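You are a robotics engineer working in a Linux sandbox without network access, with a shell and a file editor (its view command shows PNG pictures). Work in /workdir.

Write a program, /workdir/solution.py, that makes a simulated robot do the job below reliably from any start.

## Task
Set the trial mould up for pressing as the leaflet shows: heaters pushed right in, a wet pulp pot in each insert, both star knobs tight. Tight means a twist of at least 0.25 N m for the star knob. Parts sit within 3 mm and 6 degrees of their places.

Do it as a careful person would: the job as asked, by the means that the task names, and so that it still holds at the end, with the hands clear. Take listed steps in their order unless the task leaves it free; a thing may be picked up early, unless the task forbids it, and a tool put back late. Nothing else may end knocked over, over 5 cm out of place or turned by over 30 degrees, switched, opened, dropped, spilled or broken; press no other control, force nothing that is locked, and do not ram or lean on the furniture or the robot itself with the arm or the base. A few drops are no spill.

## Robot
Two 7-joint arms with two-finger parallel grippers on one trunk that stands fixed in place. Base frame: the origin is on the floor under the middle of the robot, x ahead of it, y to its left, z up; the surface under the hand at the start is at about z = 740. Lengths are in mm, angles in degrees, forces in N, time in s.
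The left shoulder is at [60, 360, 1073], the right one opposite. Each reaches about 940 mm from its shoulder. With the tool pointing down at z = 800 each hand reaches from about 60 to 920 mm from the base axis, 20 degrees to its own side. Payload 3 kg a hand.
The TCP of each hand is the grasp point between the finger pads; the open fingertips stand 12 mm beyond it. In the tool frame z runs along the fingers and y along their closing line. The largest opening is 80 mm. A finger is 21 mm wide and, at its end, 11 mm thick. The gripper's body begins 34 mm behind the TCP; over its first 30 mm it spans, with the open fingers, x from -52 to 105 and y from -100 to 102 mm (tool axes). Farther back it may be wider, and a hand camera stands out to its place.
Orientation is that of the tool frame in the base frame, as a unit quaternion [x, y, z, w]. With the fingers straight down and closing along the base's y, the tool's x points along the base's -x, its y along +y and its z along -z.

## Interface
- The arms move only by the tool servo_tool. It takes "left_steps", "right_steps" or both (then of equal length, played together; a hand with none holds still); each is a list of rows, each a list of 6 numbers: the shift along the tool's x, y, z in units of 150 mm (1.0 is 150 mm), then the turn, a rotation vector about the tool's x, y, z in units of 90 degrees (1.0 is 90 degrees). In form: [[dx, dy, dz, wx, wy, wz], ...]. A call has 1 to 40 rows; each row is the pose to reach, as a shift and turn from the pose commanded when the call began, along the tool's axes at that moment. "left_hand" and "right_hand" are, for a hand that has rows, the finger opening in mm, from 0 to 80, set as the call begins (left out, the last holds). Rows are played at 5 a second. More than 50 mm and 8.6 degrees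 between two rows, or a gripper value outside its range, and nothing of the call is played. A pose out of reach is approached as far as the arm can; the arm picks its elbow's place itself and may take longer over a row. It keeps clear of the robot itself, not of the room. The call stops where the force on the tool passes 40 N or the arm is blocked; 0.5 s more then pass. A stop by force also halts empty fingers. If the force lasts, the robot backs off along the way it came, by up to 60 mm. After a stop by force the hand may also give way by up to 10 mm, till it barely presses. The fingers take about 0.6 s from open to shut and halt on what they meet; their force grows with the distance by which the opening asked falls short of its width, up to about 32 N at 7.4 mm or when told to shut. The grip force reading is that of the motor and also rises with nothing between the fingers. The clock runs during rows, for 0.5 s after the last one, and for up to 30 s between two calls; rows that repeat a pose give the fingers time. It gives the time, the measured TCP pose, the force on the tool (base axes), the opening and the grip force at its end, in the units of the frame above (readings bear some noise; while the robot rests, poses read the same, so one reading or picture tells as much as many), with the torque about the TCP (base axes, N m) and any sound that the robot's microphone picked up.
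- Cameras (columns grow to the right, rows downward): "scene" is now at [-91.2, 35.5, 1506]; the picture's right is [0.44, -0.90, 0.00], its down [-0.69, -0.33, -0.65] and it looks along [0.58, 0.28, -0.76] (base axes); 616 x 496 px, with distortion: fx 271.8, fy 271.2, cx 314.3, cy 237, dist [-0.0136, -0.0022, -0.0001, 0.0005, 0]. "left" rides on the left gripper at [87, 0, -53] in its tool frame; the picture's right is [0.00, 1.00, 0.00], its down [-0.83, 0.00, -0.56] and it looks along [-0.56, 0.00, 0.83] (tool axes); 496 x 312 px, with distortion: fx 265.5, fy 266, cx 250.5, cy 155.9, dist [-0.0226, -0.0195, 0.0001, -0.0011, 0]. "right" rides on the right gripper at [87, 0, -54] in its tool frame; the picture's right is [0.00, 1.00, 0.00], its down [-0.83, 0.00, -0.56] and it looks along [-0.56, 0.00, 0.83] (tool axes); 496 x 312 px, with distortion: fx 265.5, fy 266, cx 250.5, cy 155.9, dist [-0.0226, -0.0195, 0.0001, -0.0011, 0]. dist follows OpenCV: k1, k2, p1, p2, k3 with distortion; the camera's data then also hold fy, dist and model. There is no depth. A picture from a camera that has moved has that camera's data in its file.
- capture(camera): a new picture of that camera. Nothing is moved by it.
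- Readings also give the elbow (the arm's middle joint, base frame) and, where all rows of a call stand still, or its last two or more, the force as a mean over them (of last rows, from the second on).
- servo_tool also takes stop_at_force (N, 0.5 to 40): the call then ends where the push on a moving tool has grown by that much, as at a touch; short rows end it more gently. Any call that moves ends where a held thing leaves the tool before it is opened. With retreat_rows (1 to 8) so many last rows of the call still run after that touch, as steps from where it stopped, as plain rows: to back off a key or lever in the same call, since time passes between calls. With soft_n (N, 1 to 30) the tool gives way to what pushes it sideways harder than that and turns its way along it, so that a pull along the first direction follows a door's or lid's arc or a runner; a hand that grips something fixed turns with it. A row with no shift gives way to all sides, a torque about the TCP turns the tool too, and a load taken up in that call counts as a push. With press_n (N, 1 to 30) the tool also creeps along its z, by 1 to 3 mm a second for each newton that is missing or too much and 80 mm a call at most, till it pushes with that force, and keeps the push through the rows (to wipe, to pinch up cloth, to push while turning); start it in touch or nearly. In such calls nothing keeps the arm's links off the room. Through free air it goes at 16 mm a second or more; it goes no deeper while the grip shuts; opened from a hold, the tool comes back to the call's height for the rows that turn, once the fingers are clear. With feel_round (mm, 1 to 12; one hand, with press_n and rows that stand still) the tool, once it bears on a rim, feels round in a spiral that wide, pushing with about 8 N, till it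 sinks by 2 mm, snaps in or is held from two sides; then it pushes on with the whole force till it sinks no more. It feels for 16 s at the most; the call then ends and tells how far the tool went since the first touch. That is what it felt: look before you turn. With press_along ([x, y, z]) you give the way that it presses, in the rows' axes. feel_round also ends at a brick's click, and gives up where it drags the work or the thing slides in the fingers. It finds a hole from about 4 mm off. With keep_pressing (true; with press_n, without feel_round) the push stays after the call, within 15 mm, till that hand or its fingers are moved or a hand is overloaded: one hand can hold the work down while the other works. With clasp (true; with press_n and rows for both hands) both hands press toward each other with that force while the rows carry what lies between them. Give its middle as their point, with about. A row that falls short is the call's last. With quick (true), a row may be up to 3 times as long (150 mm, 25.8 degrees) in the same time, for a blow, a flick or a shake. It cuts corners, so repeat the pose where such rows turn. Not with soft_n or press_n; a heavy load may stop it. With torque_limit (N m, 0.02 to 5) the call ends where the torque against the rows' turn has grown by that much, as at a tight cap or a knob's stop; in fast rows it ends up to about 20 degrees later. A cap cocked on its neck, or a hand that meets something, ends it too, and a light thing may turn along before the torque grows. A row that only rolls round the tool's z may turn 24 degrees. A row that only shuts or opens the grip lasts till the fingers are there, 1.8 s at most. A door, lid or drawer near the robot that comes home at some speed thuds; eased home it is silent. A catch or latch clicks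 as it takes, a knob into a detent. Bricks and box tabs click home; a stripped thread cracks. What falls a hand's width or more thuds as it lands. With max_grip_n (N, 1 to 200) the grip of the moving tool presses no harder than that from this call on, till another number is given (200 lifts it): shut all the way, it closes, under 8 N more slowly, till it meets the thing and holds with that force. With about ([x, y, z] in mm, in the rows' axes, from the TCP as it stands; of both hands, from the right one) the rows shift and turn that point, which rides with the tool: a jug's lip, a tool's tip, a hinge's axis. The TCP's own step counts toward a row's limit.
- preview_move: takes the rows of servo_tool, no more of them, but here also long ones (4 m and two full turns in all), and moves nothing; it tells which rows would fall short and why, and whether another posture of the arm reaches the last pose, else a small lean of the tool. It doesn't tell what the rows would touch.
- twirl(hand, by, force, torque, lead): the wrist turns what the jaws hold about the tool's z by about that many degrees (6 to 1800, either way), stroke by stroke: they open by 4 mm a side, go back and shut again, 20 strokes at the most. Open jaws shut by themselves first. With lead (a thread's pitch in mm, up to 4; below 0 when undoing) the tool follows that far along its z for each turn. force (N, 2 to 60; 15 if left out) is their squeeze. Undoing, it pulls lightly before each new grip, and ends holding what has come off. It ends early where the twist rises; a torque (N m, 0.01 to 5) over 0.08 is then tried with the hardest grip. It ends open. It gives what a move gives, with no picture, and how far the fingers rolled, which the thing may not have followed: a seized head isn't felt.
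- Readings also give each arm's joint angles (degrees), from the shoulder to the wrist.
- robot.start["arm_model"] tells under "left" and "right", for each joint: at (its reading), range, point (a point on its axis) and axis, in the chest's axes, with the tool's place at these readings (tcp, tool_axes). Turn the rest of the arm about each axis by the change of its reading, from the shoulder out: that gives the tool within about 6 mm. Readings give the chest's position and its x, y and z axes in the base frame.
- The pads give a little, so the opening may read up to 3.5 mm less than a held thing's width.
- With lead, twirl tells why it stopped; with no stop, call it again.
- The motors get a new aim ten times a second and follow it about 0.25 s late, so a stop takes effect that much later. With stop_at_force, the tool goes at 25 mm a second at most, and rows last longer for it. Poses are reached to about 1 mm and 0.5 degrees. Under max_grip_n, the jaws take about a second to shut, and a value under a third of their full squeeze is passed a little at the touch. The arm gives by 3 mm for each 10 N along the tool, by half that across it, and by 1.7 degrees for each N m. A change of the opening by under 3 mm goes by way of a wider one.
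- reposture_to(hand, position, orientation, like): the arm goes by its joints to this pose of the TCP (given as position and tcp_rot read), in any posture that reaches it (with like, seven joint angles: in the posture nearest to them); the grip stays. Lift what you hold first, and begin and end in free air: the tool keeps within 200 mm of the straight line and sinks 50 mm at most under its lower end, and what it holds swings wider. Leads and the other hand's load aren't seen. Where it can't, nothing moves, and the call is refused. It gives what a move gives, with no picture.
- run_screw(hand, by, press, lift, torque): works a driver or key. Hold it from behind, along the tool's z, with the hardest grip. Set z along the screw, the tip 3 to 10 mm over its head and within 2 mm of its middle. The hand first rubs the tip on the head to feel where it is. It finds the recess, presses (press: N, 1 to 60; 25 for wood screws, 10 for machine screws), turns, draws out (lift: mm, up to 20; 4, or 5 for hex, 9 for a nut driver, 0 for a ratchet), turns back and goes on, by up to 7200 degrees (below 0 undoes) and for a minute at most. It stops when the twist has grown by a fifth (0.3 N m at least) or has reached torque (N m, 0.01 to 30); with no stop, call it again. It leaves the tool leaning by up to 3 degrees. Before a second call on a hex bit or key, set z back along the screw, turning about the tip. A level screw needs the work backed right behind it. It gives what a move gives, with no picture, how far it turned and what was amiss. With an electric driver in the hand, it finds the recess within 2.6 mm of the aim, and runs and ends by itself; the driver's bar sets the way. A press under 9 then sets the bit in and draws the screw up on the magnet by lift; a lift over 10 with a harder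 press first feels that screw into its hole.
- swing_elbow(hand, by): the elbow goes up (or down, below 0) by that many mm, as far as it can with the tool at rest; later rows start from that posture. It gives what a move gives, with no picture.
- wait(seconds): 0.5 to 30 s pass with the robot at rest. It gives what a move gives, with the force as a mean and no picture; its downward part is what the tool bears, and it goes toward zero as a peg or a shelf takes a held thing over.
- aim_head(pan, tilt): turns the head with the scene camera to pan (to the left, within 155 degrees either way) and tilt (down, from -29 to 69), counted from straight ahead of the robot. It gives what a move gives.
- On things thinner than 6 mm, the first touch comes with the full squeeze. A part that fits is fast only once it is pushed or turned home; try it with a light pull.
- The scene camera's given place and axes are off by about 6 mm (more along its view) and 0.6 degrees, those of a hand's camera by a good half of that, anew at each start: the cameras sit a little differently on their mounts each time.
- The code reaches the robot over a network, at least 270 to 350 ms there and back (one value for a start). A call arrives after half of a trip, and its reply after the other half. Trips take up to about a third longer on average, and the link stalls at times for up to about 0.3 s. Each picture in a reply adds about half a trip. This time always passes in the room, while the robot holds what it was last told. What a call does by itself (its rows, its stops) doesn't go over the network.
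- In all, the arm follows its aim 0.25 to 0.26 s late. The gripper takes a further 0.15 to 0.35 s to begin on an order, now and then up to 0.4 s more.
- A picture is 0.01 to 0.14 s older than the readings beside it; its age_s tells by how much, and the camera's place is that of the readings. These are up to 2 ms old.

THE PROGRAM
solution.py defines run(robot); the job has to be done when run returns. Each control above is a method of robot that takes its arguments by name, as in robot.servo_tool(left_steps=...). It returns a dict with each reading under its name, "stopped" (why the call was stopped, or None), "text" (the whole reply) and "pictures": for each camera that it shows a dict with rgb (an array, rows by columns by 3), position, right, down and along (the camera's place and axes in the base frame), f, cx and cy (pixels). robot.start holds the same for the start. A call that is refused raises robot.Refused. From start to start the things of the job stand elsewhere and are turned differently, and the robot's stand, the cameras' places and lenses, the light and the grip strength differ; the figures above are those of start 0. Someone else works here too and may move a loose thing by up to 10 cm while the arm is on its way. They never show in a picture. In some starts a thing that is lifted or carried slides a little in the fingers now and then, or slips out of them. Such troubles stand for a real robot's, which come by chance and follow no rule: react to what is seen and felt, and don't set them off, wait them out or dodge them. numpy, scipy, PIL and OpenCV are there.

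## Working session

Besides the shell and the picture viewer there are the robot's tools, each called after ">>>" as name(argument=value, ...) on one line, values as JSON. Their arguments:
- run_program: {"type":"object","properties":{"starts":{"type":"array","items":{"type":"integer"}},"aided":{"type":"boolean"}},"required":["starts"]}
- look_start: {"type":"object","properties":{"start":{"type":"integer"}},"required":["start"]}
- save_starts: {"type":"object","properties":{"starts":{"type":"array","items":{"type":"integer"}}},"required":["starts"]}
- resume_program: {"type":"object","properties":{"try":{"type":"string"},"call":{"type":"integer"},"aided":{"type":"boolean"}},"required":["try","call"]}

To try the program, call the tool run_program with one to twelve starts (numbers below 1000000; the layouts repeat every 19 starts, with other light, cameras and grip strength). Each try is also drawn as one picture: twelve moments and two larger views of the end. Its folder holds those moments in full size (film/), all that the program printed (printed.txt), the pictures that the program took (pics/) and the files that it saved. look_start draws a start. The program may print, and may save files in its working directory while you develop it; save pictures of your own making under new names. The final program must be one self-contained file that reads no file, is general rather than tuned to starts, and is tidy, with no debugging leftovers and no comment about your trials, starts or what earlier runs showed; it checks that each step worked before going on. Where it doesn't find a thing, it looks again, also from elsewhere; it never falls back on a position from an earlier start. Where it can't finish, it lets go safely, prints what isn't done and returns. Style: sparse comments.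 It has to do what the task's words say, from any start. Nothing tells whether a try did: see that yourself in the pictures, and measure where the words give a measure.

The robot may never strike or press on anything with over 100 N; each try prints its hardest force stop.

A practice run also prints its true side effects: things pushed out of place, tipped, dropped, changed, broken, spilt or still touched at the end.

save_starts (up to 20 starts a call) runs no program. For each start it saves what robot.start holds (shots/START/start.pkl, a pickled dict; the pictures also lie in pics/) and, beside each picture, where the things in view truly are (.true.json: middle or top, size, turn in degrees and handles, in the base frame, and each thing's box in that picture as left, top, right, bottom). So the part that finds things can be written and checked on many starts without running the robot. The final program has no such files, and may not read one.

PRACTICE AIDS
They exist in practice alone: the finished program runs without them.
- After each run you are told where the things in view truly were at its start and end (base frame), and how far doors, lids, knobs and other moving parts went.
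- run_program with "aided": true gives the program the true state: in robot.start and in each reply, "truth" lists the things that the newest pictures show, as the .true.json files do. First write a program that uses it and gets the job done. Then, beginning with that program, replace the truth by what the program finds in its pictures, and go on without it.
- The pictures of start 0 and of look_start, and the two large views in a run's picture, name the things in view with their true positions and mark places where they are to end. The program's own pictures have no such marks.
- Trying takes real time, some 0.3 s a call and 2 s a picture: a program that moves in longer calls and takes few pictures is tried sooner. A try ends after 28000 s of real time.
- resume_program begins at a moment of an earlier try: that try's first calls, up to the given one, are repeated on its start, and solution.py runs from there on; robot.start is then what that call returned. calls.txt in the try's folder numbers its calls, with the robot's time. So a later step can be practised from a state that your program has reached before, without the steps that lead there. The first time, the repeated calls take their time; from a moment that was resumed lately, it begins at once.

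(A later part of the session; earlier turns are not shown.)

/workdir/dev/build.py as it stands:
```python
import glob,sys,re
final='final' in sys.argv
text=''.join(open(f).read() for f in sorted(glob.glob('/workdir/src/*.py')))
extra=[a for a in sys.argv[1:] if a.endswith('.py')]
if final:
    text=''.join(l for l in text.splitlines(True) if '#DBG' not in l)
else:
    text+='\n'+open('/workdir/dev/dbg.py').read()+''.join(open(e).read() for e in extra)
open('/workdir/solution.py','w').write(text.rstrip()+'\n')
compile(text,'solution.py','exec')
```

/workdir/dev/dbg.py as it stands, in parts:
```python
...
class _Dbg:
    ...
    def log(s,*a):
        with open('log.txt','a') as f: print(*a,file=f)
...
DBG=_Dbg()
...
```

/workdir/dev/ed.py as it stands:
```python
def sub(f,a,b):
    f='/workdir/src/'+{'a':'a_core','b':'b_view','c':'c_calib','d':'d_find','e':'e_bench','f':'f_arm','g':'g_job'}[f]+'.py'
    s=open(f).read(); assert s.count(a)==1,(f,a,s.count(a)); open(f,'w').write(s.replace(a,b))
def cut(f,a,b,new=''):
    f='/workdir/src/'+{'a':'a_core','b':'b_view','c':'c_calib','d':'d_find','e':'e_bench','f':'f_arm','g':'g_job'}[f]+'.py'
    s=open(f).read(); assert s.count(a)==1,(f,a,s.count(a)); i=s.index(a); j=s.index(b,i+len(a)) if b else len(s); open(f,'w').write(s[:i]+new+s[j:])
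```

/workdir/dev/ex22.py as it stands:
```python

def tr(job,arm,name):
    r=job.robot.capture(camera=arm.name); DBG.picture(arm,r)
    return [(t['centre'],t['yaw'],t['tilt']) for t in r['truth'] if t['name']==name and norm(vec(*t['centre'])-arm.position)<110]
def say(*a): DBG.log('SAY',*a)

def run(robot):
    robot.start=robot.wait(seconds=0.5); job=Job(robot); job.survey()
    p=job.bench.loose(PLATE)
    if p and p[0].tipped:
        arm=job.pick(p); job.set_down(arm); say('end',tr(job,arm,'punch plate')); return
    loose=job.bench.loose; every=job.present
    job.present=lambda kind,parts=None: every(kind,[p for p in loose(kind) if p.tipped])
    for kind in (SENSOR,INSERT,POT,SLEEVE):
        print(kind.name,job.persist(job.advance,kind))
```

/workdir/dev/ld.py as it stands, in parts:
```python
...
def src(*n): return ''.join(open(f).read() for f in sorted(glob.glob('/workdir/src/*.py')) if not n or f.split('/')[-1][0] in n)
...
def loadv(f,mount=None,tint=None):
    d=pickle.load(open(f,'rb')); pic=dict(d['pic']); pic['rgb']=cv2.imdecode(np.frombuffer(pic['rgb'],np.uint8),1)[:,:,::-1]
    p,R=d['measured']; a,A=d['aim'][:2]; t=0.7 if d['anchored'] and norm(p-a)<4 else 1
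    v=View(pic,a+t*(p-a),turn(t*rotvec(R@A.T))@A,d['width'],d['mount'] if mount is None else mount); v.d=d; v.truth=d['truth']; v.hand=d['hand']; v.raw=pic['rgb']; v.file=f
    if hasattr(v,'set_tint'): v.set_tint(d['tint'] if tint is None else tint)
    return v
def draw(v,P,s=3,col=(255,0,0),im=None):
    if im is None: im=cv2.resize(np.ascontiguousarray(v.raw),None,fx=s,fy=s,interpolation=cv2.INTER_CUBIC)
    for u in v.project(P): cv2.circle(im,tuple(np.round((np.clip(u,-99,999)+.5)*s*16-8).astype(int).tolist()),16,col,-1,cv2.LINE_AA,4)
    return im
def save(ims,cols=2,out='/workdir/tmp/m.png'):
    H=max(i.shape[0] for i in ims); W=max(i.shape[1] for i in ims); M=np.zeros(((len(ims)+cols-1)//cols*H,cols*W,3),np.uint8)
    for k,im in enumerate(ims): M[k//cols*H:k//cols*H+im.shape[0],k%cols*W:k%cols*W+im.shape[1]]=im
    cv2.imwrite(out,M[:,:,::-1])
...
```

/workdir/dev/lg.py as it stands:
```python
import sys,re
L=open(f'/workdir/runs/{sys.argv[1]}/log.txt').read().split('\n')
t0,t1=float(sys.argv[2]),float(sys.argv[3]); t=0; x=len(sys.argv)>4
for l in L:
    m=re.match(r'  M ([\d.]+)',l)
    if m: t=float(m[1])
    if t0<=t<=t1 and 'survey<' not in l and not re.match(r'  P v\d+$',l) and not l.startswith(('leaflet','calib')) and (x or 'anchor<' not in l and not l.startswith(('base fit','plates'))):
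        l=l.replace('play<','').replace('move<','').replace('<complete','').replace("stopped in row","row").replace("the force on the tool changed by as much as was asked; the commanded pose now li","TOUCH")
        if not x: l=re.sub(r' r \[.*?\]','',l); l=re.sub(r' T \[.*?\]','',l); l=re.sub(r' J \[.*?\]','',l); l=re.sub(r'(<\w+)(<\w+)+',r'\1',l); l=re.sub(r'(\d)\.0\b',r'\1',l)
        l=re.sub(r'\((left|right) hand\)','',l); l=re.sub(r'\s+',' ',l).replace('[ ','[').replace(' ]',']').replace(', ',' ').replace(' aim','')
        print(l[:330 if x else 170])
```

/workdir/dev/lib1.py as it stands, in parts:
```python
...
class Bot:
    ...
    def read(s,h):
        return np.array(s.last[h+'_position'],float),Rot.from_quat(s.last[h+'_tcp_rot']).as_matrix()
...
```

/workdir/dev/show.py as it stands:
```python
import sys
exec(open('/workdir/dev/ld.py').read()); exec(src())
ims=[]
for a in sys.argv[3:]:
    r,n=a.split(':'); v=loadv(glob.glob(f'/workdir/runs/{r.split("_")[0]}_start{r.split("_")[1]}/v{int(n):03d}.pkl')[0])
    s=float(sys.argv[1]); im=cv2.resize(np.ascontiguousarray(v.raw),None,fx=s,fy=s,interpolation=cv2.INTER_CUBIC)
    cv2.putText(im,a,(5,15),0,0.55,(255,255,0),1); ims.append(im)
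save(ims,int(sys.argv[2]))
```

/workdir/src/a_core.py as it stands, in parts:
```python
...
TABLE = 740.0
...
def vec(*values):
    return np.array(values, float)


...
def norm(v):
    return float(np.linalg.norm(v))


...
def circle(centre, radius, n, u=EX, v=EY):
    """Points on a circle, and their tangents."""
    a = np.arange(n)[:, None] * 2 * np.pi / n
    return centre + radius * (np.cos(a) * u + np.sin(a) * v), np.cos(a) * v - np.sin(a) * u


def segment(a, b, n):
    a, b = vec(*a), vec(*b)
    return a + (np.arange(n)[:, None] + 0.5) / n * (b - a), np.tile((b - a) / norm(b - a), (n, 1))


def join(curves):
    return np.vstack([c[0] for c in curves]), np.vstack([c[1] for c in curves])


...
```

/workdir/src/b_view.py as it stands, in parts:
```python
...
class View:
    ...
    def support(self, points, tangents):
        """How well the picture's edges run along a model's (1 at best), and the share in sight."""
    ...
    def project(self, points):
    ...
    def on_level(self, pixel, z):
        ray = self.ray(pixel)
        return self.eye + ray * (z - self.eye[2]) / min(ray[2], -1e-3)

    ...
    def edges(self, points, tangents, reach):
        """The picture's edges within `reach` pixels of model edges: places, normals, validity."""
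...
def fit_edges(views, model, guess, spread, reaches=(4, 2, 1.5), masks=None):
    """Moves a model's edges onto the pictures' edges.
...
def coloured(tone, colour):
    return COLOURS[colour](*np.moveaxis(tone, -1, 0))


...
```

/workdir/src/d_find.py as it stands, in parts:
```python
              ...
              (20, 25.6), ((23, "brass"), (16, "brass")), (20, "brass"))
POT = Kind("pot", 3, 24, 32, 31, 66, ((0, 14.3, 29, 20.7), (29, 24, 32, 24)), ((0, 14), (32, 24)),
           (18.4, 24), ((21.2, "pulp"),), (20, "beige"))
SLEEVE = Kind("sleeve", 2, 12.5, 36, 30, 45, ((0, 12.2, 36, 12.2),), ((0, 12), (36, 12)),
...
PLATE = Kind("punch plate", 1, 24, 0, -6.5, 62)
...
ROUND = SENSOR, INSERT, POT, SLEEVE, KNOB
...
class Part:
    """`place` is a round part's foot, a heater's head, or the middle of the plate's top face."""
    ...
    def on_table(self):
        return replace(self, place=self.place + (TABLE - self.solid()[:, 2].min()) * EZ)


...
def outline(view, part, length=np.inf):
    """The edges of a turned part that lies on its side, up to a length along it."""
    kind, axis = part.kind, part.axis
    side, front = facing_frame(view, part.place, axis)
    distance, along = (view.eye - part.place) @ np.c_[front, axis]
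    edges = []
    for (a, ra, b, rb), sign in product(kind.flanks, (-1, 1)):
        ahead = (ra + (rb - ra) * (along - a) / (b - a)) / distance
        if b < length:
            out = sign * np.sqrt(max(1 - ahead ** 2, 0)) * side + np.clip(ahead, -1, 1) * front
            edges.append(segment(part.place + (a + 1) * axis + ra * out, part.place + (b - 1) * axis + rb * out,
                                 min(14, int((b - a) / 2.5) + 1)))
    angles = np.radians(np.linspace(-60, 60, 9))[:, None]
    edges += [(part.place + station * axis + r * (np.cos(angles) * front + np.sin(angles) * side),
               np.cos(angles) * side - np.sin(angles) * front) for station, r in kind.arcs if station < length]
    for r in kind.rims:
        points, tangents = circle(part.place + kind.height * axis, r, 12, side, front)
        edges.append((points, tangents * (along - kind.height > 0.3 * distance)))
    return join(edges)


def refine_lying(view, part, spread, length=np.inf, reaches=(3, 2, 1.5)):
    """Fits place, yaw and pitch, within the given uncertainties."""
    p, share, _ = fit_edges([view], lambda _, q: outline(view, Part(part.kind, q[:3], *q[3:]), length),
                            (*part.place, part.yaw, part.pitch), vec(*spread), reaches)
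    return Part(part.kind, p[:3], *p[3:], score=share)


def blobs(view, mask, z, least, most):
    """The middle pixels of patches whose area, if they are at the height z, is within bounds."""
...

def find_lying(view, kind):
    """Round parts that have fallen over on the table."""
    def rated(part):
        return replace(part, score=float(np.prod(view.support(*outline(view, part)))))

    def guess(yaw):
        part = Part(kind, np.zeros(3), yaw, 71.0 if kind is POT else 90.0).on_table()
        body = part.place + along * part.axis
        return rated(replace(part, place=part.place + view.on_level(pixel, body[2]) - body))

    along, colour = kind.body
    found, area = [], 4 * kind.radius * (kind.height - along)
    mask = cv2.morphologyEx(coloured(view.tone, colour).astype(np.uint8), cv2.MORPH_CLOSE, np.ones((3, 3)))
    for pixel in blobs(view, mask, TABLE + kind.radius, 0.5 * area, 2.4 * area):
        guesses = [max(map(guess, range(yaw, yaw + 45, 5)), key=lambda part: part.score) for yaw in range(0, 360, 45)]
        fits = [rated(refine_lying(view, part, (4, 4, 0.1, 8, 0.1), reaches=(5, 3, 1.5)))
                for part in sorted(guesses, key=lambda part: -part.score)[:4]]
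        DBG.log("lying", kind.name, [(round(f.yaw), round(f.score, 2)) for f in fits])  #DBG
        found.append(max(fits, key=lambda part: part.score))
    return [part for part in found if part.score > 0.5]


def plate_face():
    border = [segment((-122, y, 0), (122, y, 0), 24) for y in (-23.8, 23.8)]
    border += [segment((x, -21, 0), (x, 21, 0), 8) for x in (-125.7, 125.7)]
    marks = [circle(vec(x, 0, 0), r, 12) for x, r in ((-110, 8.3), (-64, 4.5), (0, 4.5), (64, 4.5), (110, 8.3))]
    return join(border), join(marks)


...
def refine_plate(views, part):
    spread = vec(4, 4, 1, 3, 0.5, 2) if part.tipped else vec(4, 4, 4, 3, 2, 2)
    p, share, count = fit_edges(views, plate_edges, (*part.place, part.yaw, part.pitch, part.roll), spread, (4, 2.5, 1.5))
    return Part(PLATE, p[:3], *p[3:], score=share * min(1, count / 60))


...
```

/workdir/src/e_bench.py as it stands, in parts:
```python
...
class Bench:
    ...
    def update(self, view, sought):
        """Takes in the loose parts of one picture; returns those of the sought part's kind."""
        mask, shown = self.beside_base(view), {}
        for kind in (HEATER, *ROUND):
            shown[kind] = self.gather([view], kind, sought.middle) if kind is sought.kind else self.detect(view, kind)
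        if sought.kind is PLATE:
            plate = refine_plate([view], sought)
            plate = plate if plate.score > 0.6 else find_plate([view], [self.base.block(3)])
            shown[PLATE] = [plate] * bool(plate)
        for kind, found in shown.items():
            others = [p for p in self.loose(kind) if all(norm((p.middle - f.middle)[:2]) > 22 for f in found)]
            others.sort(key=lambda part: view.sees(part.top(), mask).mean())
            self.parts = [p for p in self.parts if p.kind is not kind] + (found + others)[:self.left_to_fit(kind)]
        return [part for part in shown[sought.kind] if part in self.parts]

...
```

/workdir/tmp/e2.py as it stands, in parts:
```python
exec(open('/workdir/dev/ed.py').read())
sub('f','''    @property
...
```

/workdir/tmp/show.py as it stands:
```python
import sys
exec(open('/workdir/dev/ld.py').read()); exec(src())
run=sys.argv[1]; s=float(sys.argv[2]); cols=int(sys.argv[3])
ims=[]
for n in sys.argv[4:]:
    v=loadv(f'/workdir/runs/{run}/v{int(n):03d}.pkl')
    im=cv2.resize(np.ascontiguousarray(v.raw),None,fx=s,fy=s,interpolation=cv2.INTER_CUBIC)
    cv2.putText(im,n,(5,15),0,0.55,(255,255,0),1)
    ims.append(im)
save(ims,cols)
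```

```bash
cd /workdir; python3 dev/lg.py 042_start35 440 540 | cut -c1-200 | head -70
```

```text
 M 448.1 l travel<pick [702.3 488.9 861.5] -82 -12 0 d [0.9 -0.3 -1.2] F [0.3 -0.4 0.4] w 65.6 0.1 
 M 450.7 l travel<pick [699.5 489.9 805.5] -136 -25 0 d [0.9 0.2 -0.6] F [0.3 -0.4 -0.2] w 65.6 0.1 
 P v027 lp pot [721 516 758] y-22 t71
lying pot [(238 0.42) (113 0.25) (223 0.26) (22 0.21)]
 M 453.7 l glide<rise [699.5 489.9 915.5] -136 -25 0 d [0.1 -0.7 -0.6] F [1.1 -0.4 -0.3] w 65.6 0.1 
 P v028 lp pot [721 516 758] y-22 t71
lying pot [(48 0.03) (42 -0.02) (161 -0.03) (92 0.06)]
lying pot [(244 0.71) (124 0.28) (9 0.25) (135 0.27)]
 M 457.9 l glide<sight [699.5 489.9 805.5] -136 -25 0 d [0.5 -1.5 0.3] F [-0.2 0 0.4] w 65.6 0 
sight pot [728.63 529.79 753.52] [-3.07 8.68 -0.01] 0.71 [243.7 71. 0.]
grasp left pot [717.74 507.75 761.98 63.7 24. 0.] -46.99796427024809 95
 M 463.9 l travel<pick [707.2 490.2 851.4] 24 14 0 d [-0.4 0.8 1.8] F [0.8 0.6 -0.7] w 65.6 0.1 
 M 466.9 l travel<pick [709.1 490.3 805.8] 64 24 0 d [-0.8 0.7 0.9] F [-0.3 0.4 0.2] w 65.6 0 
 P v029 lp pot [721 516 758] y-22 t71
lying pot [(267 0.58) (212 0.56) (272 0.57) (45 0.34)]
sight pot [717.77 526.51 753.53] [-10.86 -3.28 0.01] 0.58 [266.63 71. 0.]
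grasp left pot [716.32 501.97 761.99 86.63 24. 0.] -46.9971505521564 119
 M 473.8 l travel<pick [715.2 482.5 805.8] 87 24 0 d [-0.2 0.6 0.5] F [-0.5 0.4 -0.4] w 65.6 0 
 P v030 lp pot [721 516 758] y-22 t71
lying pot [(292 0.43) (227 0.43) (159 0.33) (71 0.4)]
 M 476.9 l glide<rise [715.2 482.5 915.8] 87 24 0 d [0.9 -1.8 -1.1] F [-1.1 -0.7 0.1] w 65.6 0.1 
 P v031 lp pot [721 516 758] y-22 t71
lying pot [(263 0.41) (272 0.38) (96 0.3) (19 0.24)]
SETBACK the pot isn't where it was
 M 484.9 l travel<park [392. 650. 980.] -0 0 0 d [-0.2 -1.3 -1.7] F [-0.1 -0.3 0.3] w 65.6 0.1 
 P v032 insert [337 440 760] y22 t0
 P v033 heater [372 -171 764] y-103 t90
 P v034 lp pot [476 438 756] y-64 t0
 P v037 r knob [616 -124 749] y-140 t0
 P v039 plate [618 127 760] y-88 t0
 P v041 d base [505 150 794] y-90 t0
lying pot [(294 0.22) (62 0.26) (175 0.15) (182 0.26)]
lying pot [(66 0.29) (96 0.18) (291 0.25) (220 0.18)]
lying pot [(167 0.06) (44 0.12) (38 0.1) (270 0.08)]
lying pot [(145 0.6) (130 0.59) (337 0.51) (176 0.54)]
lying pot [(180 0.56) (184 0.55) (0 0.57) (356 0.56)]
lying pot [(81 0.53) (106 0.54) (280 0.55) (262 0.52)]
lying pot [(158 0.07) (306 0.03) (15 0.03) (318 0.01)]
lying pot [(20 0.46) (346 0.49) (46 0.49) (301 0.49)]
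lying pot [(7 0.13) (163 0.03) (213 0.09) (296 0.03)]
lying pot [(244 0.76) (28 0.49) (112 0.39) (142 0.37)]
lying pot [(122 0.16) (28 0.12) (256 0.08) (138 0.3)]
lying pot [(272 0.22) (258 0.13) (25 0.09) (42 0.18)]
lying pot [(244 0.74) (128 0.48) (338 0.39) (129 0.47)]
lying pot [(317 0.03) (111 0.05) (175 0.03) (258 0.02)]
lying pot [(112 0.27) (76 0.31) (345 0.29) (283 0.25)]
lying pot [(229 0.16) (34 0.2) (347 0.11) (222 0.11)]
lying pot [(67 0.28) (293 0.29) (191 0.18) (268 0.19)]
lying pot [(12 0.28) (362 0.3) (168 0.21) (175 0.2)]
lying pot [(285 0.35) (4 0.33) (132 0.22) (131 0.22)]
lying pot [(33 0.07) (328 0.05) (180 0.17) (181 0.18)]
lying pot [(61 0.25) (294 0.16) (307 0.18) (85 0.12)]
lying pot [(66 0.44) (293 0.26) (178 0.24) (82 0.28)]
lying pot [(84 0.16) (339 0.07) (152 0.07) (14 0.05)]
lying pot [(311 0.03) (308 0.03) (125 -0) (205 -0.01)]
lying pot [(188 0.35) (182 0.36) (99 0.16) (251 0.18)]
lying pot [(99 0.25) (288 0.15) (91 0.2) (243 0.12)]
lying pot [(201 -0.02) (13 0.06) (339 0.07) (222 -0.01)]
lying pot [(286 0.08) (38 0.1) (46 0.08) (95 0.29)]
lying pot [(279 0.14) (245 0.22) (94 0.2) (81 0.1)]
lying pot [(128 0.13) (27 0.06) (141 0.17) (303 0.1)]
lying pot [(269 0.62) (265 0.63) (90 0.56) (77 0.56)]
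lying pot [(11 0.3) (292 0.2) (359 0.27) (95 0.3)]
lying pot [(301 0.29) (310 0.25) (66 0.21) (235 0.18)]
lying pot [(299 0.26) (66 0.17) (178 0.31) (180 0.3)]
lying pot [(221 0.27) (224 0.25) (351 0.23) (78 0.18)]
lying sleeve [(339 0.62) (144 0.59) (321 0.56) (147 0.6)]
lying sleeve [(311 0.43) (131 0.43) (309 0.43) (129 0.43)]
lying sleeve [(330 0.92) (150 0.88) (329 0.92) (149 0.88)]
lying sleeve [(263 0.31) (266 0.25) (91 0.21) (86 0.22)]
```

```bash
cd /workdir; python3 dev/show.py 1.0 3 042_35:27 042_35:28 042_35:29 042_35:30 042_35:31 042_35:44; python3 dev/lg.py 042_start35 540 675 | grep -v "^lying" | cut -c1-150 | head -50; cat tmp/l1.py
```

```text
 M 549.4 r travel<park [400. -500. 980.] -0 0 0 d [1.7 0.5 0.] F [0.6 -0.3 0.9] w 19.9 0.1 
 M 557.6 l travel<view_base [504.8 120.8 915.] -90 0 0 d [-2.2 1.1 -1.1] F [-0.7 0.6 0.1] w 80.1 0.1 
 P v044 insert [505 86 800] y5 t0 sensor [466 118 800] y-121 t0 d base [505 150 794] y-90 t0
misplaced pot []
 M 561.8 l travel<view_base [529.8 96.3 915.] -90 0 0 d [0.4 -0.7 -0.1] F [0.3 -0.7 -0.2] w 80.1 0.1 
 P v045 insert [505 86 800] y5 t0
misplaced pot []
 M 564.2 l travel<view_base [474.8 136.5 915.] -90 0 0 d [-0.2 -2. 0.1] F [0.9 0.3 0.4] w 80.1 0 
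 P v046 sensor [466 118 800] y-121 t0 d base [505 150 794] y-90 t0
misplaced pot []
grasp left pot [712.96 505.31 761.98 64.14 24. 0.] -46.99683456994987 73
 M 571.9 l travel<pick [704.4 487.7 805.8] 64 24 0 d [-0. -0.3 -0.3] F [0.5 -0.3 -0.4] w 66.1 0 
 P v047 lp pot [721 516 758] y-22 t71
sight pot [715.76 525.68 753.53] [-7.93 -1.75 0.01] 0.6 [271.24 71. 0.]
grasp left pot [716.29 501.11 762. -88.76 -0. 0.] 70.99635480014594 152
 M 579.5 l travel<pick [716.3 501.1 810.] -89 -0 0 d [1. -0.2 0.] F [0.4 0.2 0] w 66.1 0.1 
 P v048 lp pot [721 516 758] y-22 t71
sight pot [728.56 530.47 753.51] [12.81 4.79 -0.02] 0.57 [245.35 71. 0.]
grasp left pot [718.31 508.13 761.98 65.35 24. 0.] -47.000407593164454 95
 M 587.5 l travel<pick [710.2 490.4 805.8] 65 24 0 d [0.5 2.1 -1.1] F [0.8 -0.7 0] w 66.1 0.1 
 P v049 lp pot [721 516 758] y-22 t71
sight pot [734.54 519.55 753.53] [5.98 -10.93 0.02] 0.63 [218.04 70.99 0.]
grasp left pot [715.18 504.4 762. -141.96 -25. 0.] 45.99492894494723 152
 M 595.4 l travel<pick [701.7 491.6 814.] -95 -14 0 d [0.1 -2.1 -0.3] F [-0.2 0.9 0.3] w 66.1 0.1 
 M 597.9 l travel<pick [699.2 491.9 805.5] -142 -25 0 d [-0.8 -0.3 -1.3] F [0.2 -0.7 0.1] w 66.1 0 
 P v050 lp pot [721 516 758] y-22 t71
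 M 601 l glide<rise [699.2 491.9 915.5] -142 -25 0 d [-0.8 -0.9 -0.1] F [-0.8 0.6 0.2] w 66.1 0.2 
 P v051 lp pot [721 516 758] y-22 t71
 M 605.1 l glide<sight [699.2 491.9 805.5] -142 -25 0 d [-0.3 -0.5 -1.6] F [0.4 0 -0.2] w 66.1 0.1 
sight pot [728.97 529.94 753.52] [-5.57 10.39 -0.01] 0.69 [243.61 71. 0.]
grasp left pot [718.04 507.92 761.98 63.61 24. 0.] -46.99741605620166 95
 M 611.1 l travel<pick [707.1 490.8 813.9] 17 13 0 d [-0.7 0.2 0.1] F [0.3 0.2 0.9] w 66.1 0.1 
 M 614.4 l travel<pick [709.4 490.4 805.8] 64 24 0 d [-1.2 0.5 1.6] F [0 0.1 -0.6] w 66.1 0.1 
 P v052 lp pot [721 516 758] y-22 t71
sight pot [717.62 528.3 753.52] [-11.35 -1.65 0.] 0.64 [267.22 71. 0.]
grasp left pot [716.43 503.74 761.98 87.22 24. 0.] -47.00176573855141 145
 M 621.4 l travel<pick [715.5 484.2 805.8] 87 24 0 d [-0.5 -0.8 -0.5] F [0.4 0.3 -0.1] w 66.1 0.1 
 P v053 lp pot [721 516 758] y-22 t71
sight pot [709.01 526.04 753.53] [-8.61 -2.26 0.01] 0.56 [291.02 70.99 0.]
grasp left pot [717.83 503.09 762. -68.98 -0. 0.] 70.99386757944116 153
 M 630.8 l travel<pick [717.8 503.1 810.] -69 0 0 d [-0.4 -1.1 -0.2] F [-0.3 -0.4 -0.1] w 66.1 0 
 P v054 lp pot [721 516 758] y-22 t71
sight pot [727.82 530.16 753.51] [18.81 4.12 -0.02] 0.63 [243.89 71. 0.]
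grasp left pot [717.01 508.08 761.98 63.89 24. 0.] -46.99973344290588 95
 M 637.9 l travel<pick [708.4 490.6 805.8] 64 24 0 d [2.2 -0.5 -0.] F [-0.1 -0.1 -0.3] w 66.1 0.1 
 P v055 lp pot [721 516 758] y-22 t71
sight pot [716.32 525.09 753.52] [-11.5 -5.07 0.] 0.55 [272.13 71. 0.]
grasp left pot [717.24 500.52 761.98 -87.87 -0. 0.] 71.00379607869996 152
 M 645.5 l travel<pick [717.2 500.5 810.] -88 0 0 d [-0. -0.3 -0.3] F [0.4 -0.4 -0.1] w 66.1 0 
 P v056 lp pot [721 516 758] y-22 t71
exec(open('/workdir/dev/ld.py').read()); exec(src())
np.set_printoptions(precision=1,suppress=True,linewidth=200)
NAMES={'heat sensor':SENSOR,'stop sleeve':SLEEVE,'wet pulp pot':POT,'cavity insert':INSERT}
name=[n for n in NAMES if sys.argv[1] in n][0]; kind=NAMES[name]; ims=[]
for run in ('029_start35','029_start21','029_start26'):
    for f in sorted(glob.glob(f'runs/{run}/v*.pkl'))[13:]:
        v=loadv(f)
        ts=[t for t in v.truth or [] if t['name']==name]
        ly=[t for t in ts if t['tilt']>50 and t['centre'][2]<770 and v.sees(vec(*t['centre'])[None])[0] and norm(v.eye-t['centre'])<450]
        t0=time.time(); L=find_lying(v,kind); t0=time.time()-t0; U=find_round(v,kind)
        out=''
        for t in ly:
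            c=vec(*t['centre']); m=[p for p in L if norm(p.middle-c)<15]
            out+=f" L d{norm(v.eye-c):.0f} "+(f"{m[0].score:.2f} y{m[0].yaw%360:.0f} {m[0].middle-c}" if m else 'MISS')
            if len(ims)<32 and (not m or m[0].score<0.8 or len(ims)<3):
                u=v.project(c); r=int(45*265/norm(v.eye-c)); s=190/(2*r)
                v2=v.raw; 
                im=draw(v,outline(v,m[0])[0][outline(v,m[0])[1].any(1)],s) if m else cv2.resize(np.ascontiguousarray(v.raw*(0.6+0.4*coloured(v.tone,kind.body[1]))[...,None]).astype(np.uint8),None,fx=s,fy=s)
                x,y=(u*s).astype(int); im=np.ascontiguousarray(np.pad(im,((95,95),(95,95),(0,0)))[y:y+190,x:x+190]); cv2.putText(im,run[-2:]+f[-8:-4]+(f" {m[0].score:.2f}" if m else ''),(3,12),0,0.45,(255,255,0)); ims.append(im)
        fp=[round(p.score,2) for p in L if not any(norm(p.middle-t['centre'])<15 for t in ly) and p.score>0.4]
        fu=[round(p.score,2) for p in U if not any(norm(p.middle-t['centre'])<10 and t['tilt']<20 for t in ts)]
        if out or fp or fu: print(run[-2:],f[-8:-4],out,'FP' if fp else '',fp or '','FU' if fu else '',fu or '')
save(ims,8)
```

View /workdir/tmp/m.png

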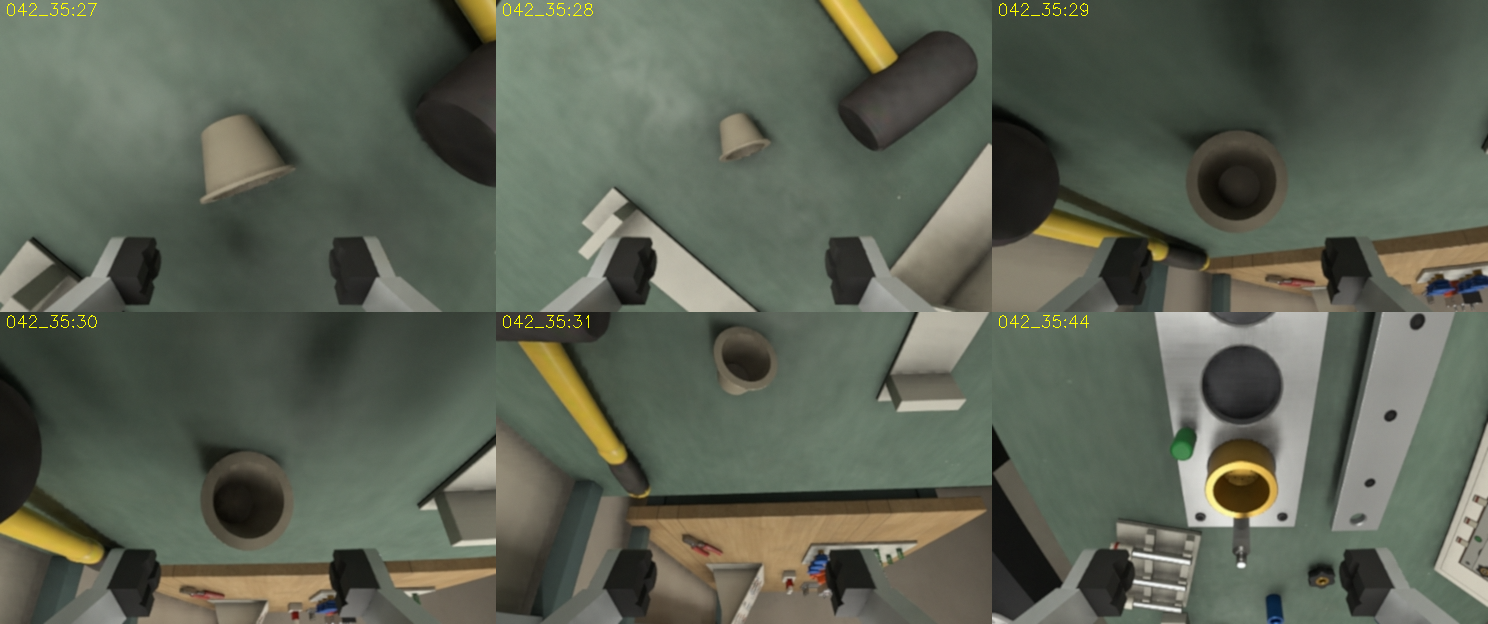

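```bash
cd /workdir; cat > tmp/l3.py <<'EOF'
exec(open('/workdir/dev/ld.py').read()); exec(src())
np.set_printoptions(precision=1,suppress=True,linewidth=200)
ims=[]
ref=Part(POT,vec(728.6,529.8,753.5),244,71)
for n in (27,28,29,30,31,48,49,54):
    v=loadv(f'runs/042_start35/v{n:03d}.pkl')
    p=refine_lying(v,ref,(3,3,0.1,4,0.1),reaches=(5,3,1.5)); P,T=outline(v,p)
    print(n,p.place,round(p.yaw),round(p.score,2),v.support(P,T),[(round(f.yaw),round(f.score,2)) for f in find_lying(v,POT)],(v.eye-p.place)@p.axis/norm(v.eye-p.place))
    c=p.middle; u=v.project(c); r=int(40*265/norm(v.eye-c)); s=340/(2*r)
    im=draw(v,P[T.any(1)],s); x,y=(u*s).astype(int); ims.append(np.ascontiguousarray(np.pad(im,((170,170),(170,170),(0,0)))[y:y+340,x:x+340]))
save(ims,4)
EOF
python3 tmp/l3.py
```

```text
27 [729.  529.9 753.5] 243 0.63 (np.float64(0.6313436679184065), np.float64(1.0)) [] 0.2998945413225899
28 [728.6 529.8 753.5] 244 0.72 (np.float64(0.7074998489200904), np.float64(1.0)) [(244, 0.71)] 0.31405726911975
29 [727.3 525.9 753.5] 242 0.17 (np.float64(0.09164580013591399), np.float64(1.0)) [(267, 0.58)] 0.9946916023261864
30 [728.  527.9 753.5] 243 0.34 (np.float64(0.4389055293174729), np.float64(1.0)) [] 0.950525408458574
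31 [727.2 527.2 753.5] 245 0.7 (np.float64(0.6631976390884715), np.float64(1.0)) [] 0.8295400749924424
48 [728.6 530.4 753.5] 245 0.52 (np.float64(0.5712494319361283), np.float64(1.0)) [(245, 0.57)] -0.06986405123596884
49 [727.3 527.6 753.5] 245 0.4 (np.float64(0.184366938257523), np.float64(1.0)) [(218, 0.63)] 0.9951979901891883
54 [727.9 530.2 753.5] 244 0.52 (np.float64(0.632421294214212), np.float64(1.0)) [(244, 0.63)] 0.05085210171092632
```

View /workdir/tmp/m.png

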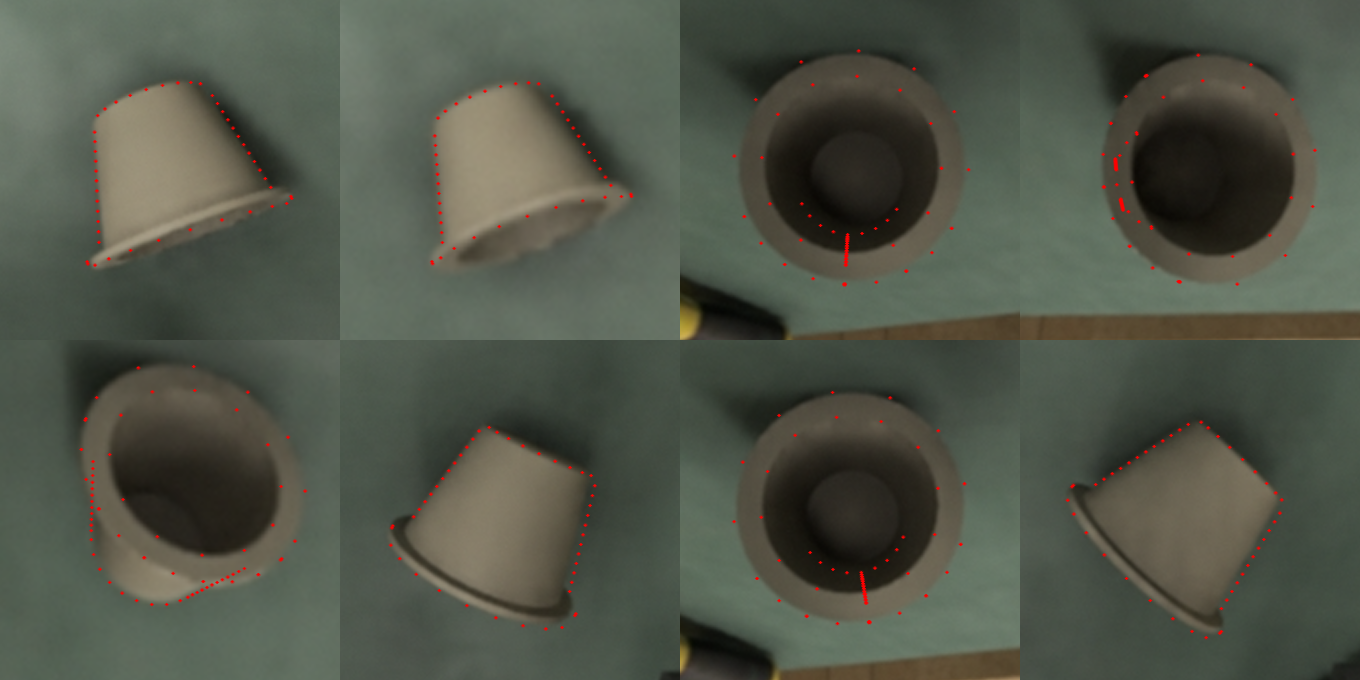

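```bash
cd /workdir; cat > tmp/e.py <<'EOF'
exec(open('/workdir/dev/ed.py').read())
cut('d','''    edges = []
    for (a, ra, b, rb), sign in product(kind.flanks''','''def refine_lying''','''    edges = []
    for (a, ra, b, rb), sign in product(kind.flanks, (-1, 1)):
        ahead = (ra + (rb - ra) * (along - a) / (b - a)) / distance
        if b < length:
            out = sign * np.sqrt(max(1 - ahead ** 2, 0)) * side + np.clip(ahead, -1, 1) * front
            points, tangents = segment(part.place + (a + 1) * axis + ra * out, part.place + (b - 1) * axis + rb * out,
                                       min(14, int((b - a) / 2.5) + 1))
            edges.append((points, tangents * (abs(ahead) < 0.9)))
    angles = np.radians(np.linspace(-60, 60, 9))[:, None]
    edges += [(part.place + station * axis + r * (np.cos(angles) * front + np.sin(angles) * side),
               np.cos(angles) * side - np.sin(angles) * front) for station, r in kind.arcs if station < length]
    top = part.place + kind.height * axis
    for r in kind.rims:
        points, tangents = circle(top, r, 16, side, front)
        edges.append((points, tangents * (along - kind.height > 0.3 * distance)))
    points, tangents = join(edges)
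    if kind.rims and along > kind.height:
        depth = (top - points) @ axis
        crossing = points + (view.eye - points) * (depth / (depth + along - kind.height))[:, None]
        tangents[(depth > 0.1) & (np.linalg.norm(crossing - top, axis=1) < kind.rims[-1])] = 0
    return points, tangents


''')
EOF
python3 tmp/e.py; cat > tmp/l4.py <<'EOF'
exec(open('/workdir/dev/ld.py').read()); exec(src())
np.set_printoptions(precision=2,suppress=True,linewidth=200)
for n in (27,28,29,30,31,48,49,54):
  v=loadv(f'runs/042_start35/v{n:03d}.pkl')
  def model(v,q):
    k=replace(POT,flanks=((0,q[5],29,q[6]),(29,q[7],32,q[7])),arcs=((0,q[5]-.3),(32,q[7])),rims=(q[8],q[7]))
    return outline(v,Part(k,q[:3],q[3],q[4]))
  print(n,fit_edges([v],model,(728.6,529.8,753.5,244,71,14.3,20.7,24,18.4),vec(3,3,.3,2,.3,1,1,1,1),(5,3,1.5)))
EOF
python3 tmp/l4.py
```

```text
27 (array([728.6, 529.8, 753.5, 244. ,  71. ,  14.3,  20.7,  24. ,  18.4]), np.float64(0.6521739130434783), 30)
28 (array([728.6, 529.8, 753.5, 244. ,  71. ,  14.3,  20.7,  24. ,  18.4]), np.float64(0.717391304347826), 33)
29 (array([728.6, 529.8, 753.5, 244. ,  71. ,  14.3,  20.7,  24. ,  18.4]), np.float64(0.0975609756097561), 4)
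30 (array([728.6, 529.8, 753.5, 244. ,  71. ,  14.3,  20.7,  24. ,  18.4]), np.float64(0.24444444444444444), 11)
31 (array([728.6, 529.8, 753.5, 244. ,  71. ,  14.3,  20.7,  24. ,  18.4]), np.float64(0.16666666666666666), 11)
48 (array([728.6, 529.8, 753.5, 244. ,  71. ,  14.3,  20.7,  24. ,  18.4]), np.float64(0.41304347826086957), 19)
49 (array([728.6, 529.8, 753.5, 244. ,  71. ,  14.3,  20.7,  24. ,  18.4]), np.float64(0.17073170731707318), 7)
54 (array([728.6, 529.8, 753.5, 244. ,  71. ,  14.3,  20.7,  24. ,  18.4]), np.float64(0.32608695652173914), 15)
```

```bash
cd /workdir; sed -i 's/^for n in/class _A:\n  def __eq__(s,o): return True\nROUND=(_A(),)\nfor n in/' tmp/l4.py; python3 tmp/l4.py
```

```text
27 (array([728.72, 530.93, 753.41, 245.24,  70.95,  13.6 ,  20.03,  23.71,  18.4 ]), np.float64(0.8695652173913043), 40)
28 (array([728.05, 530.42, 753.49, 244.6 ,  70.98,  13.52,  19.96,  23.72,  18.4 ]), np.float64(0.8478260869565217), 39)
29 (array([726.89, 526.38, 753.4 , 243.09,  71.05,  14.3 ,  20.7 ,  23.56,  18.14]), np.float64(0.7804878048780488), 32)
30 (array([727.15, 527.74, 753.42, 244.85,  71.04,  14.3 ,  20.7 ,  23.47,  18.07]), np.float64(0.9111111111111111), 41)
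31 (array([727.5 , 527.27, 753.46, 244.62,  71.  ,  13.62,  20.69,  23.76,  18.25]), np.float64(0.7878787878787878), 52)
48 (array([727.78, 530.76, 753.39, 245.28,  71.  ,  13.55,  19.74,  23.3 ,  18.4 ]), np.float64(0.8043478260869565), 37)
49 (array([727.67, 527.65, 753.43, 244.64,  71.03,  14.3 ,  20.7 ,  23.66,  18.24]), np.float64(0.8780487804878049), 36)
54 (array([727.05, 530.61, 753.36, 244.41,  70.98,  13.57,  19.88,  23.29,  18.4 ]), np.float64(0.9130434782608695), 42)
```

```bash
cd /workdir; cat > tmp/e.py <<'EOF'
exec(open('/workdir/dev/ed.py').read())
sub('d','''((0, 14.3, 29, 20.7), (29, 24, 32, 24)), ((0, 14), (32, 24)),
           (18.4, 24),''','''((0, 13.6, 29, 19.9), (29, 23.6, 32, 23.6)), ((0, 13.3), (32, 23.6)),
           (18.2, 23.6),''')
cut('d','''def find_lying(view, kind):''','''def plate_face''','''def rate_lying(view, part):
    return replace(part, score=float(np.prod(view.support(*outline(view, part)))))


def follow_lying(view, part, twist=3):
    return rate_lying(view, refine_lying(view, part, (4, 4, 0.1, twist, 0.1), reaches=(5, 3, 1.5)))


def find_lying(view, kind):
    """Round parts that have fallen over on the table."""
    def guess(yaw):
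        part = Part(kind, np.zeros(3), yaw, 71.0 if kind is POT else 90.0).on_table()
        body = part.place + along * part.axis
        return rate_lying(view, replace(part, place=part.place + view.on_level(pixel, body[2]) - body))

    along, colour = kind.body
    found, area = [], 4 * kind.radius * (kind.height - along)
    mask = cv2.morphologyEx(coloured(view.tone, colour).astype(np.uint8), cv2.MORPH_CLOSE, np.ones((3, 3)))
    for pixel in blobs(view, mask, TABLE + kind.radius, 0.5 * area, 2.4 * area):
        guesses = [max(map(guess, range(yaw, yaw + 45, 5)), key=lambda part: part.score) for yaw in range(0, 360, 45)]
        fits = [follow_lying(view, part, 8) for part in sorted(guesses, key=lambda part: -part.score)[:4]]
        DBG.log("lying", kind.name, [(round(f.yaw), round(f.score, 2)) for f in fits])  #DBG
        found.append(max(fits, key=lambda part: part.score))
    return [part for part in found if part.score > 0.5]


''')
sub('e','''        if sought.kind is PLATE:
            plate = refine_plate([view], sought)
''','''        if sought.kind in ROUND and sought.tipped:
            still = follow_lying(view, sought)
            if still.score > 0.5:
                shown[sought.kind] = [still] + [part for part in shown[sought.kind] if norm(part.middle - still.middle) > 30]
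        if sought.kind is PLATE:
            plate = refine_plate([view], sought)
''')
EOF
python3 tmp/e.py; python3 tmp/l3.py; python3 tmp/l1.py pot | cut -c1-150
```

```text
27 [728.7 531.1 753.5] 245 0.74 (np.float64(0.7470217394427129), np.float64(1.0)) [(245, 0.51)] 0.3105056127291456
28 [728.1 530.4 753.5] 244 0.85 (np.float64(0.7899384567695821), np.float64(1.0)) [(245, 0.79)] 0.315971298563196
29 [725.4 526.7 753.5] 246 0.8 (np.float64(0.7096352471073859), np.float64(1.0)) [(250, 0.74)] 0.9935585529794875
30 [727.6 527.4 753.5] 244 0.96 (np.float64(0.7761333936513805), np.float64(1.0)) [(247, 0.76)] 0.9546240610410487
31 [727.3 527.3 753.5] 245 0.83 (np.float64(0.7226186003662572), np.float64(1.0)) [] 0.8312041310107586
48 [727.7 530.8 753.5] 246 0.67 (np.float64(0.7451751176707352), np.float64(1.0)) [(246, 0.77)] -0.07168942353127435
49 [727.5 527.5 753.5] 245 0.9 (np.float64(0.7624072310325201), np.float64(1.0)) [(245, 0.77)] 0.9952767772891176
54 [727.  530.7 753.5] 245 0.78 (np.float64(0.7708306236354174), np.float64(1.0)) [(245, 0.79)] 0.045795654721351484
35 v026  L d153 0.77 y246 [-1.2  0.1  0.1]    
35 v027  L d131 0.78 y246 [-0.8  0.9  0.1]    
35 v028  L d233 0.79 y246 [-1.1 -0.3  0.1]    
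35 v031  L d207 MISS    
35 v033  L d307 0.58 y235 [-3.4 -7.6  0.1]   FU [0.73]
35 v034  FP [0.6, 0.59]  
35 v036  FP [0.56, 0.52]  
35 v038  L d381 0.77 y245 [-2.3 -1.3  0.1]    
35 v040  L d434 0.79 y246 [-3.5  1.2  0.1]    
35 v043  FP [0.58]  
21 v026  L d164 0.78 y317 [-0.1 -0.6  0.1]    
21 v027  L d135 0.87 y318 [0.2 0.9 0.1]    
21 v028  L d246 0.79 y317 [ 0.9 -1.3  0.1]    
21 v036  L d444 0.68 y317 [-0.4 -0.4  0.1] FP [0.53]  
21 v038  L d429 0.79 y317 [-0.3 -0.7  0.1] FP [0.52]  
21 v040  L d365 0.79 y318 [0.4 1.1 0.1]    
21 v042  L d384 0.80 y318 [-0.5  0.1  0.1] FP [0.59]  
21 v043  FP [0.55]  
26 v025  L d145 0.72 y168 [-0.7  0.   0.1]    
26 v026  L d125 0.83 y168 [0.6 0.1 0.1]    
26 v027  L d234 0.83 y169 [ 0.8 -0.3  0.1]    
26 v032  L d288 0.63 y176 [-0.7  1.4  0.1]    
26 v033  FP [0.56, 0.54]  
26 v035  FP [0.53, 0.54]  
26 v038  L d369 0.72 y170 [-1.4 -1.4  0.1]    
26 v040  L d400 0.72 y166 [-1.  -0.7  0.1]    
```

```bash
cd /workdir; python3 dev/build.py dev/ex22.py
```

```text
(no output)
```

>>> resume_program(try="029_start21", call=109, aided=true)

```text
start 21: the program ran to its end; ended at 1542 s after 553 calls; force stops 0; side effects: none; picture: runs/043_start21/film.png
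truly, at the start (base frame, mm): cartridge heater middle [482.0, -78.0, 764.0], turned -96.0 degrees; cavity insert middle [491.0, 305.0, 760.0], turned 119.0 degrees; wet pulp pot middle [465.0, 191.0, 756.0], turned 164.0 degrees; cartridge heater middle [476.0, -135.0, 764.0], turned -96.0 degrees; cavity insert middle [443.0, 507.0, 760.0], turned 170.0 degrees; wet pulp pot middle [569.0, 461.0, 756.0], turned -20.0 degrees; cartridge heater middle [470.0, -193.0, 764.0], turned -96.0 degrees; cavity insert middle [480.0, 597.0, 760.0], turned 169.0 degrees; wet pulp pot middle [601.0, 576.0, 756.0], turned -80.0 degrees; heat sensor middle [733.0, -219.0, 759.0], turned 54.0 degrees; punch plate middle [746.0, 459.0, 763.0], turned 86.0 degrees; stop sleeve middle [459.0, -318.0, 758.0], turned 75.0 degrees; stop sleeve middle [648.0, -73.0, 758.0], turned 118.0 degrees; star knob middle [635.0, -363.0, 749.0], turned -147.0 degrees; star knob middle [766.0, -272.0, 749.0], turned -149.0 degrees; white sensor block middle [495.0, -260.0, 749.0], turned -90.0 degrees
truly, at the end (base frame, mm): cartridge heater middle [482.0, -78.0, 764.0], turned -96.0 degrees; cavity insert middle [491.0, 305.0, 760.0], turned 119.0 degrees; wet pulp pot middle [729.0, 223.0, 756.0], turned -90.0 degrees; cartridge heater middle [476.0, -135.0, 764.0], turned -96.0 degrees; cavity insert middle [443.0, 507.0, 760.0], turned 170.0 degrees; wet pulp pot middle [601.0, -96.0, 756.0], turned -165.0 degrees; cartridge heater middle [470.0, -193.0, 764.0], turned -96.0 degrees; cavity insert middle [606.0, 86.0, 800.0], turned 174.0 degrees; wet pulp pot middle [727.0, 32.0, 756.0], turned 52.0 degrees; heat sensor middle [566.0, 118.0, 800.0], turned -51.0 degrees; punch plate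 middle [746.0, 459.0, 763.0], turned 86.0 degrees; stop sleeve middle [605.0, 40.0, 810.0], turned 75.0 degrees; stop sleeve middle [463.0, 141.0, 758.0], turned 71.0 degrees; star knob middle [635.0, -363.0, 749.0], turned -147.0 degrees; star knob middle [766.0, -272.0, 749.0], turned -149.0 degrees; mould base middle [605.0, 150.0, 794.0], turned -90.0 degrees
sensor None
520 SB the insert can't be brought to its seat
insert None
835 SB the pot slipped from the fingers
927 SB the pot doesn't go into its insert
1031 SB the pot doesn't go into its insert
1146 SB the pot doesn't go into its insert
1251 SB the pot doesn't go into its insert
1366 SB the pot doesn't go into its insert
pot the pot doesn't go into its insert
1404 SB the sleeve slipped from the fingers
sleeve None
```

>>> resume_program(try="029_start26", call=108, aided=true)

```text
start 26: the program crashed; ended at 284 s after 21 calls; force stops 0; side effects: none; picture: runs/044_start26/film.png
truly, at the start (base frame, mm): cartridge heater middle [416.0, -25.0, 764.0], turned -94.0 degrees; cavity insert middle [366.0, 368.0, 760.0], turned -52.0 degrees; wet pulp pot middle [482.0, 402.0, 756.0], turned -38.0 degrees; cartridge heater middle [412.0, -83.0, 764.0], turned -94.0 degrees; cavity insert middle [317.0, 496.0, 760.0], turned 169.0 degrees; wet pulp pot middle [484.0, 518.0, 756.0], turned -130.0 degrees; cartridge heater middle [408.0, -141.0, 764.0], turned -94.0 degrees; cavity insert middle [328.0, 665.0, 760.0], turned 110.0 degrees; wet pulp pot middle [455.0, 651.0, 756.0], turned 34.0 degrees; heat sensor middle [518.0, -148.0, 759.0], turned -56.0 degrees; punch plate middle [648.0, 469.0, 760.0], turned -90.0 degrees; stop sleeve middle [354.0, 213.0, 758.0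], turned 177.0 degrees; stop sleeve middle [318.0, 49.0, 758.0], turned 36.0 degrees; star knob middle [464.0, -240.0, 749.0], turned 122.0 degrees; star knob middle [574.0, -266.0, 749.0], turned -178.0 degrees; mould base middle [505.0, 200.0, 794.0], turned -90.0 degrees
truly, at the end (base frame, mm): cartridge heater middle [416.0, -25.0, 764.0], turned -94.0 degrees; cavity insert middle [366.0, 368.0, 760.0], turned -52.0 degrees; wet pulp pot middle [482.0, 402.0, 756.0], turned -38.0 degrees; cartridge heater middle [412.0, -83.0, 764.0], turned -94.0 degrees; cavity insert middle [561.0, -161.0, 766.0], turned 100.0 degrees; wet pulp pot middle [484.0, 518.0, 756.0], turned -130.0 degrees; cartridge heater middle [408.0, -141.0, 764.0], turned -94.0 degrees; cavity insert middle [328.0, 665.0, 760.0], turned 110.0 degrees; wet pulp pot middle [653.0, -74.0, 758.0], turned -63.0 degrees; punch plate middle [648.0, 469.0, 760.0], turned -90.0 degrees; stop sleeve middle [354.0, 213.0, 758.0], turned 177.0 degrees; stop sleeve middle [546.0, -72.0, 753.0], turned 70.0 degrees; star knob middle [464.0, -240.0, 749.0], turned 122.0 degrees; star knob middle [574.0, -266.0, 749.0], turned -178.0 degrees; white heater cradle middle [415.0, -83.0, 752.0], turned -94.0 degrees; mould base middle [505.0, 200.0, 794.0], turned -90.0 degrees
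Traceback (most recent call last):
  File "solution.py", line 1799, in run
    robot.start=robot.wait(seconds=0.5); job=Job(robot); job.survey()
                                                         ~~~~~~~~~~^^
  File "solution.py", line 1355, in survey
    raise Setback("the mould's base isn't seen")
<run_path>.Setback: the mould's base isn't seen
```

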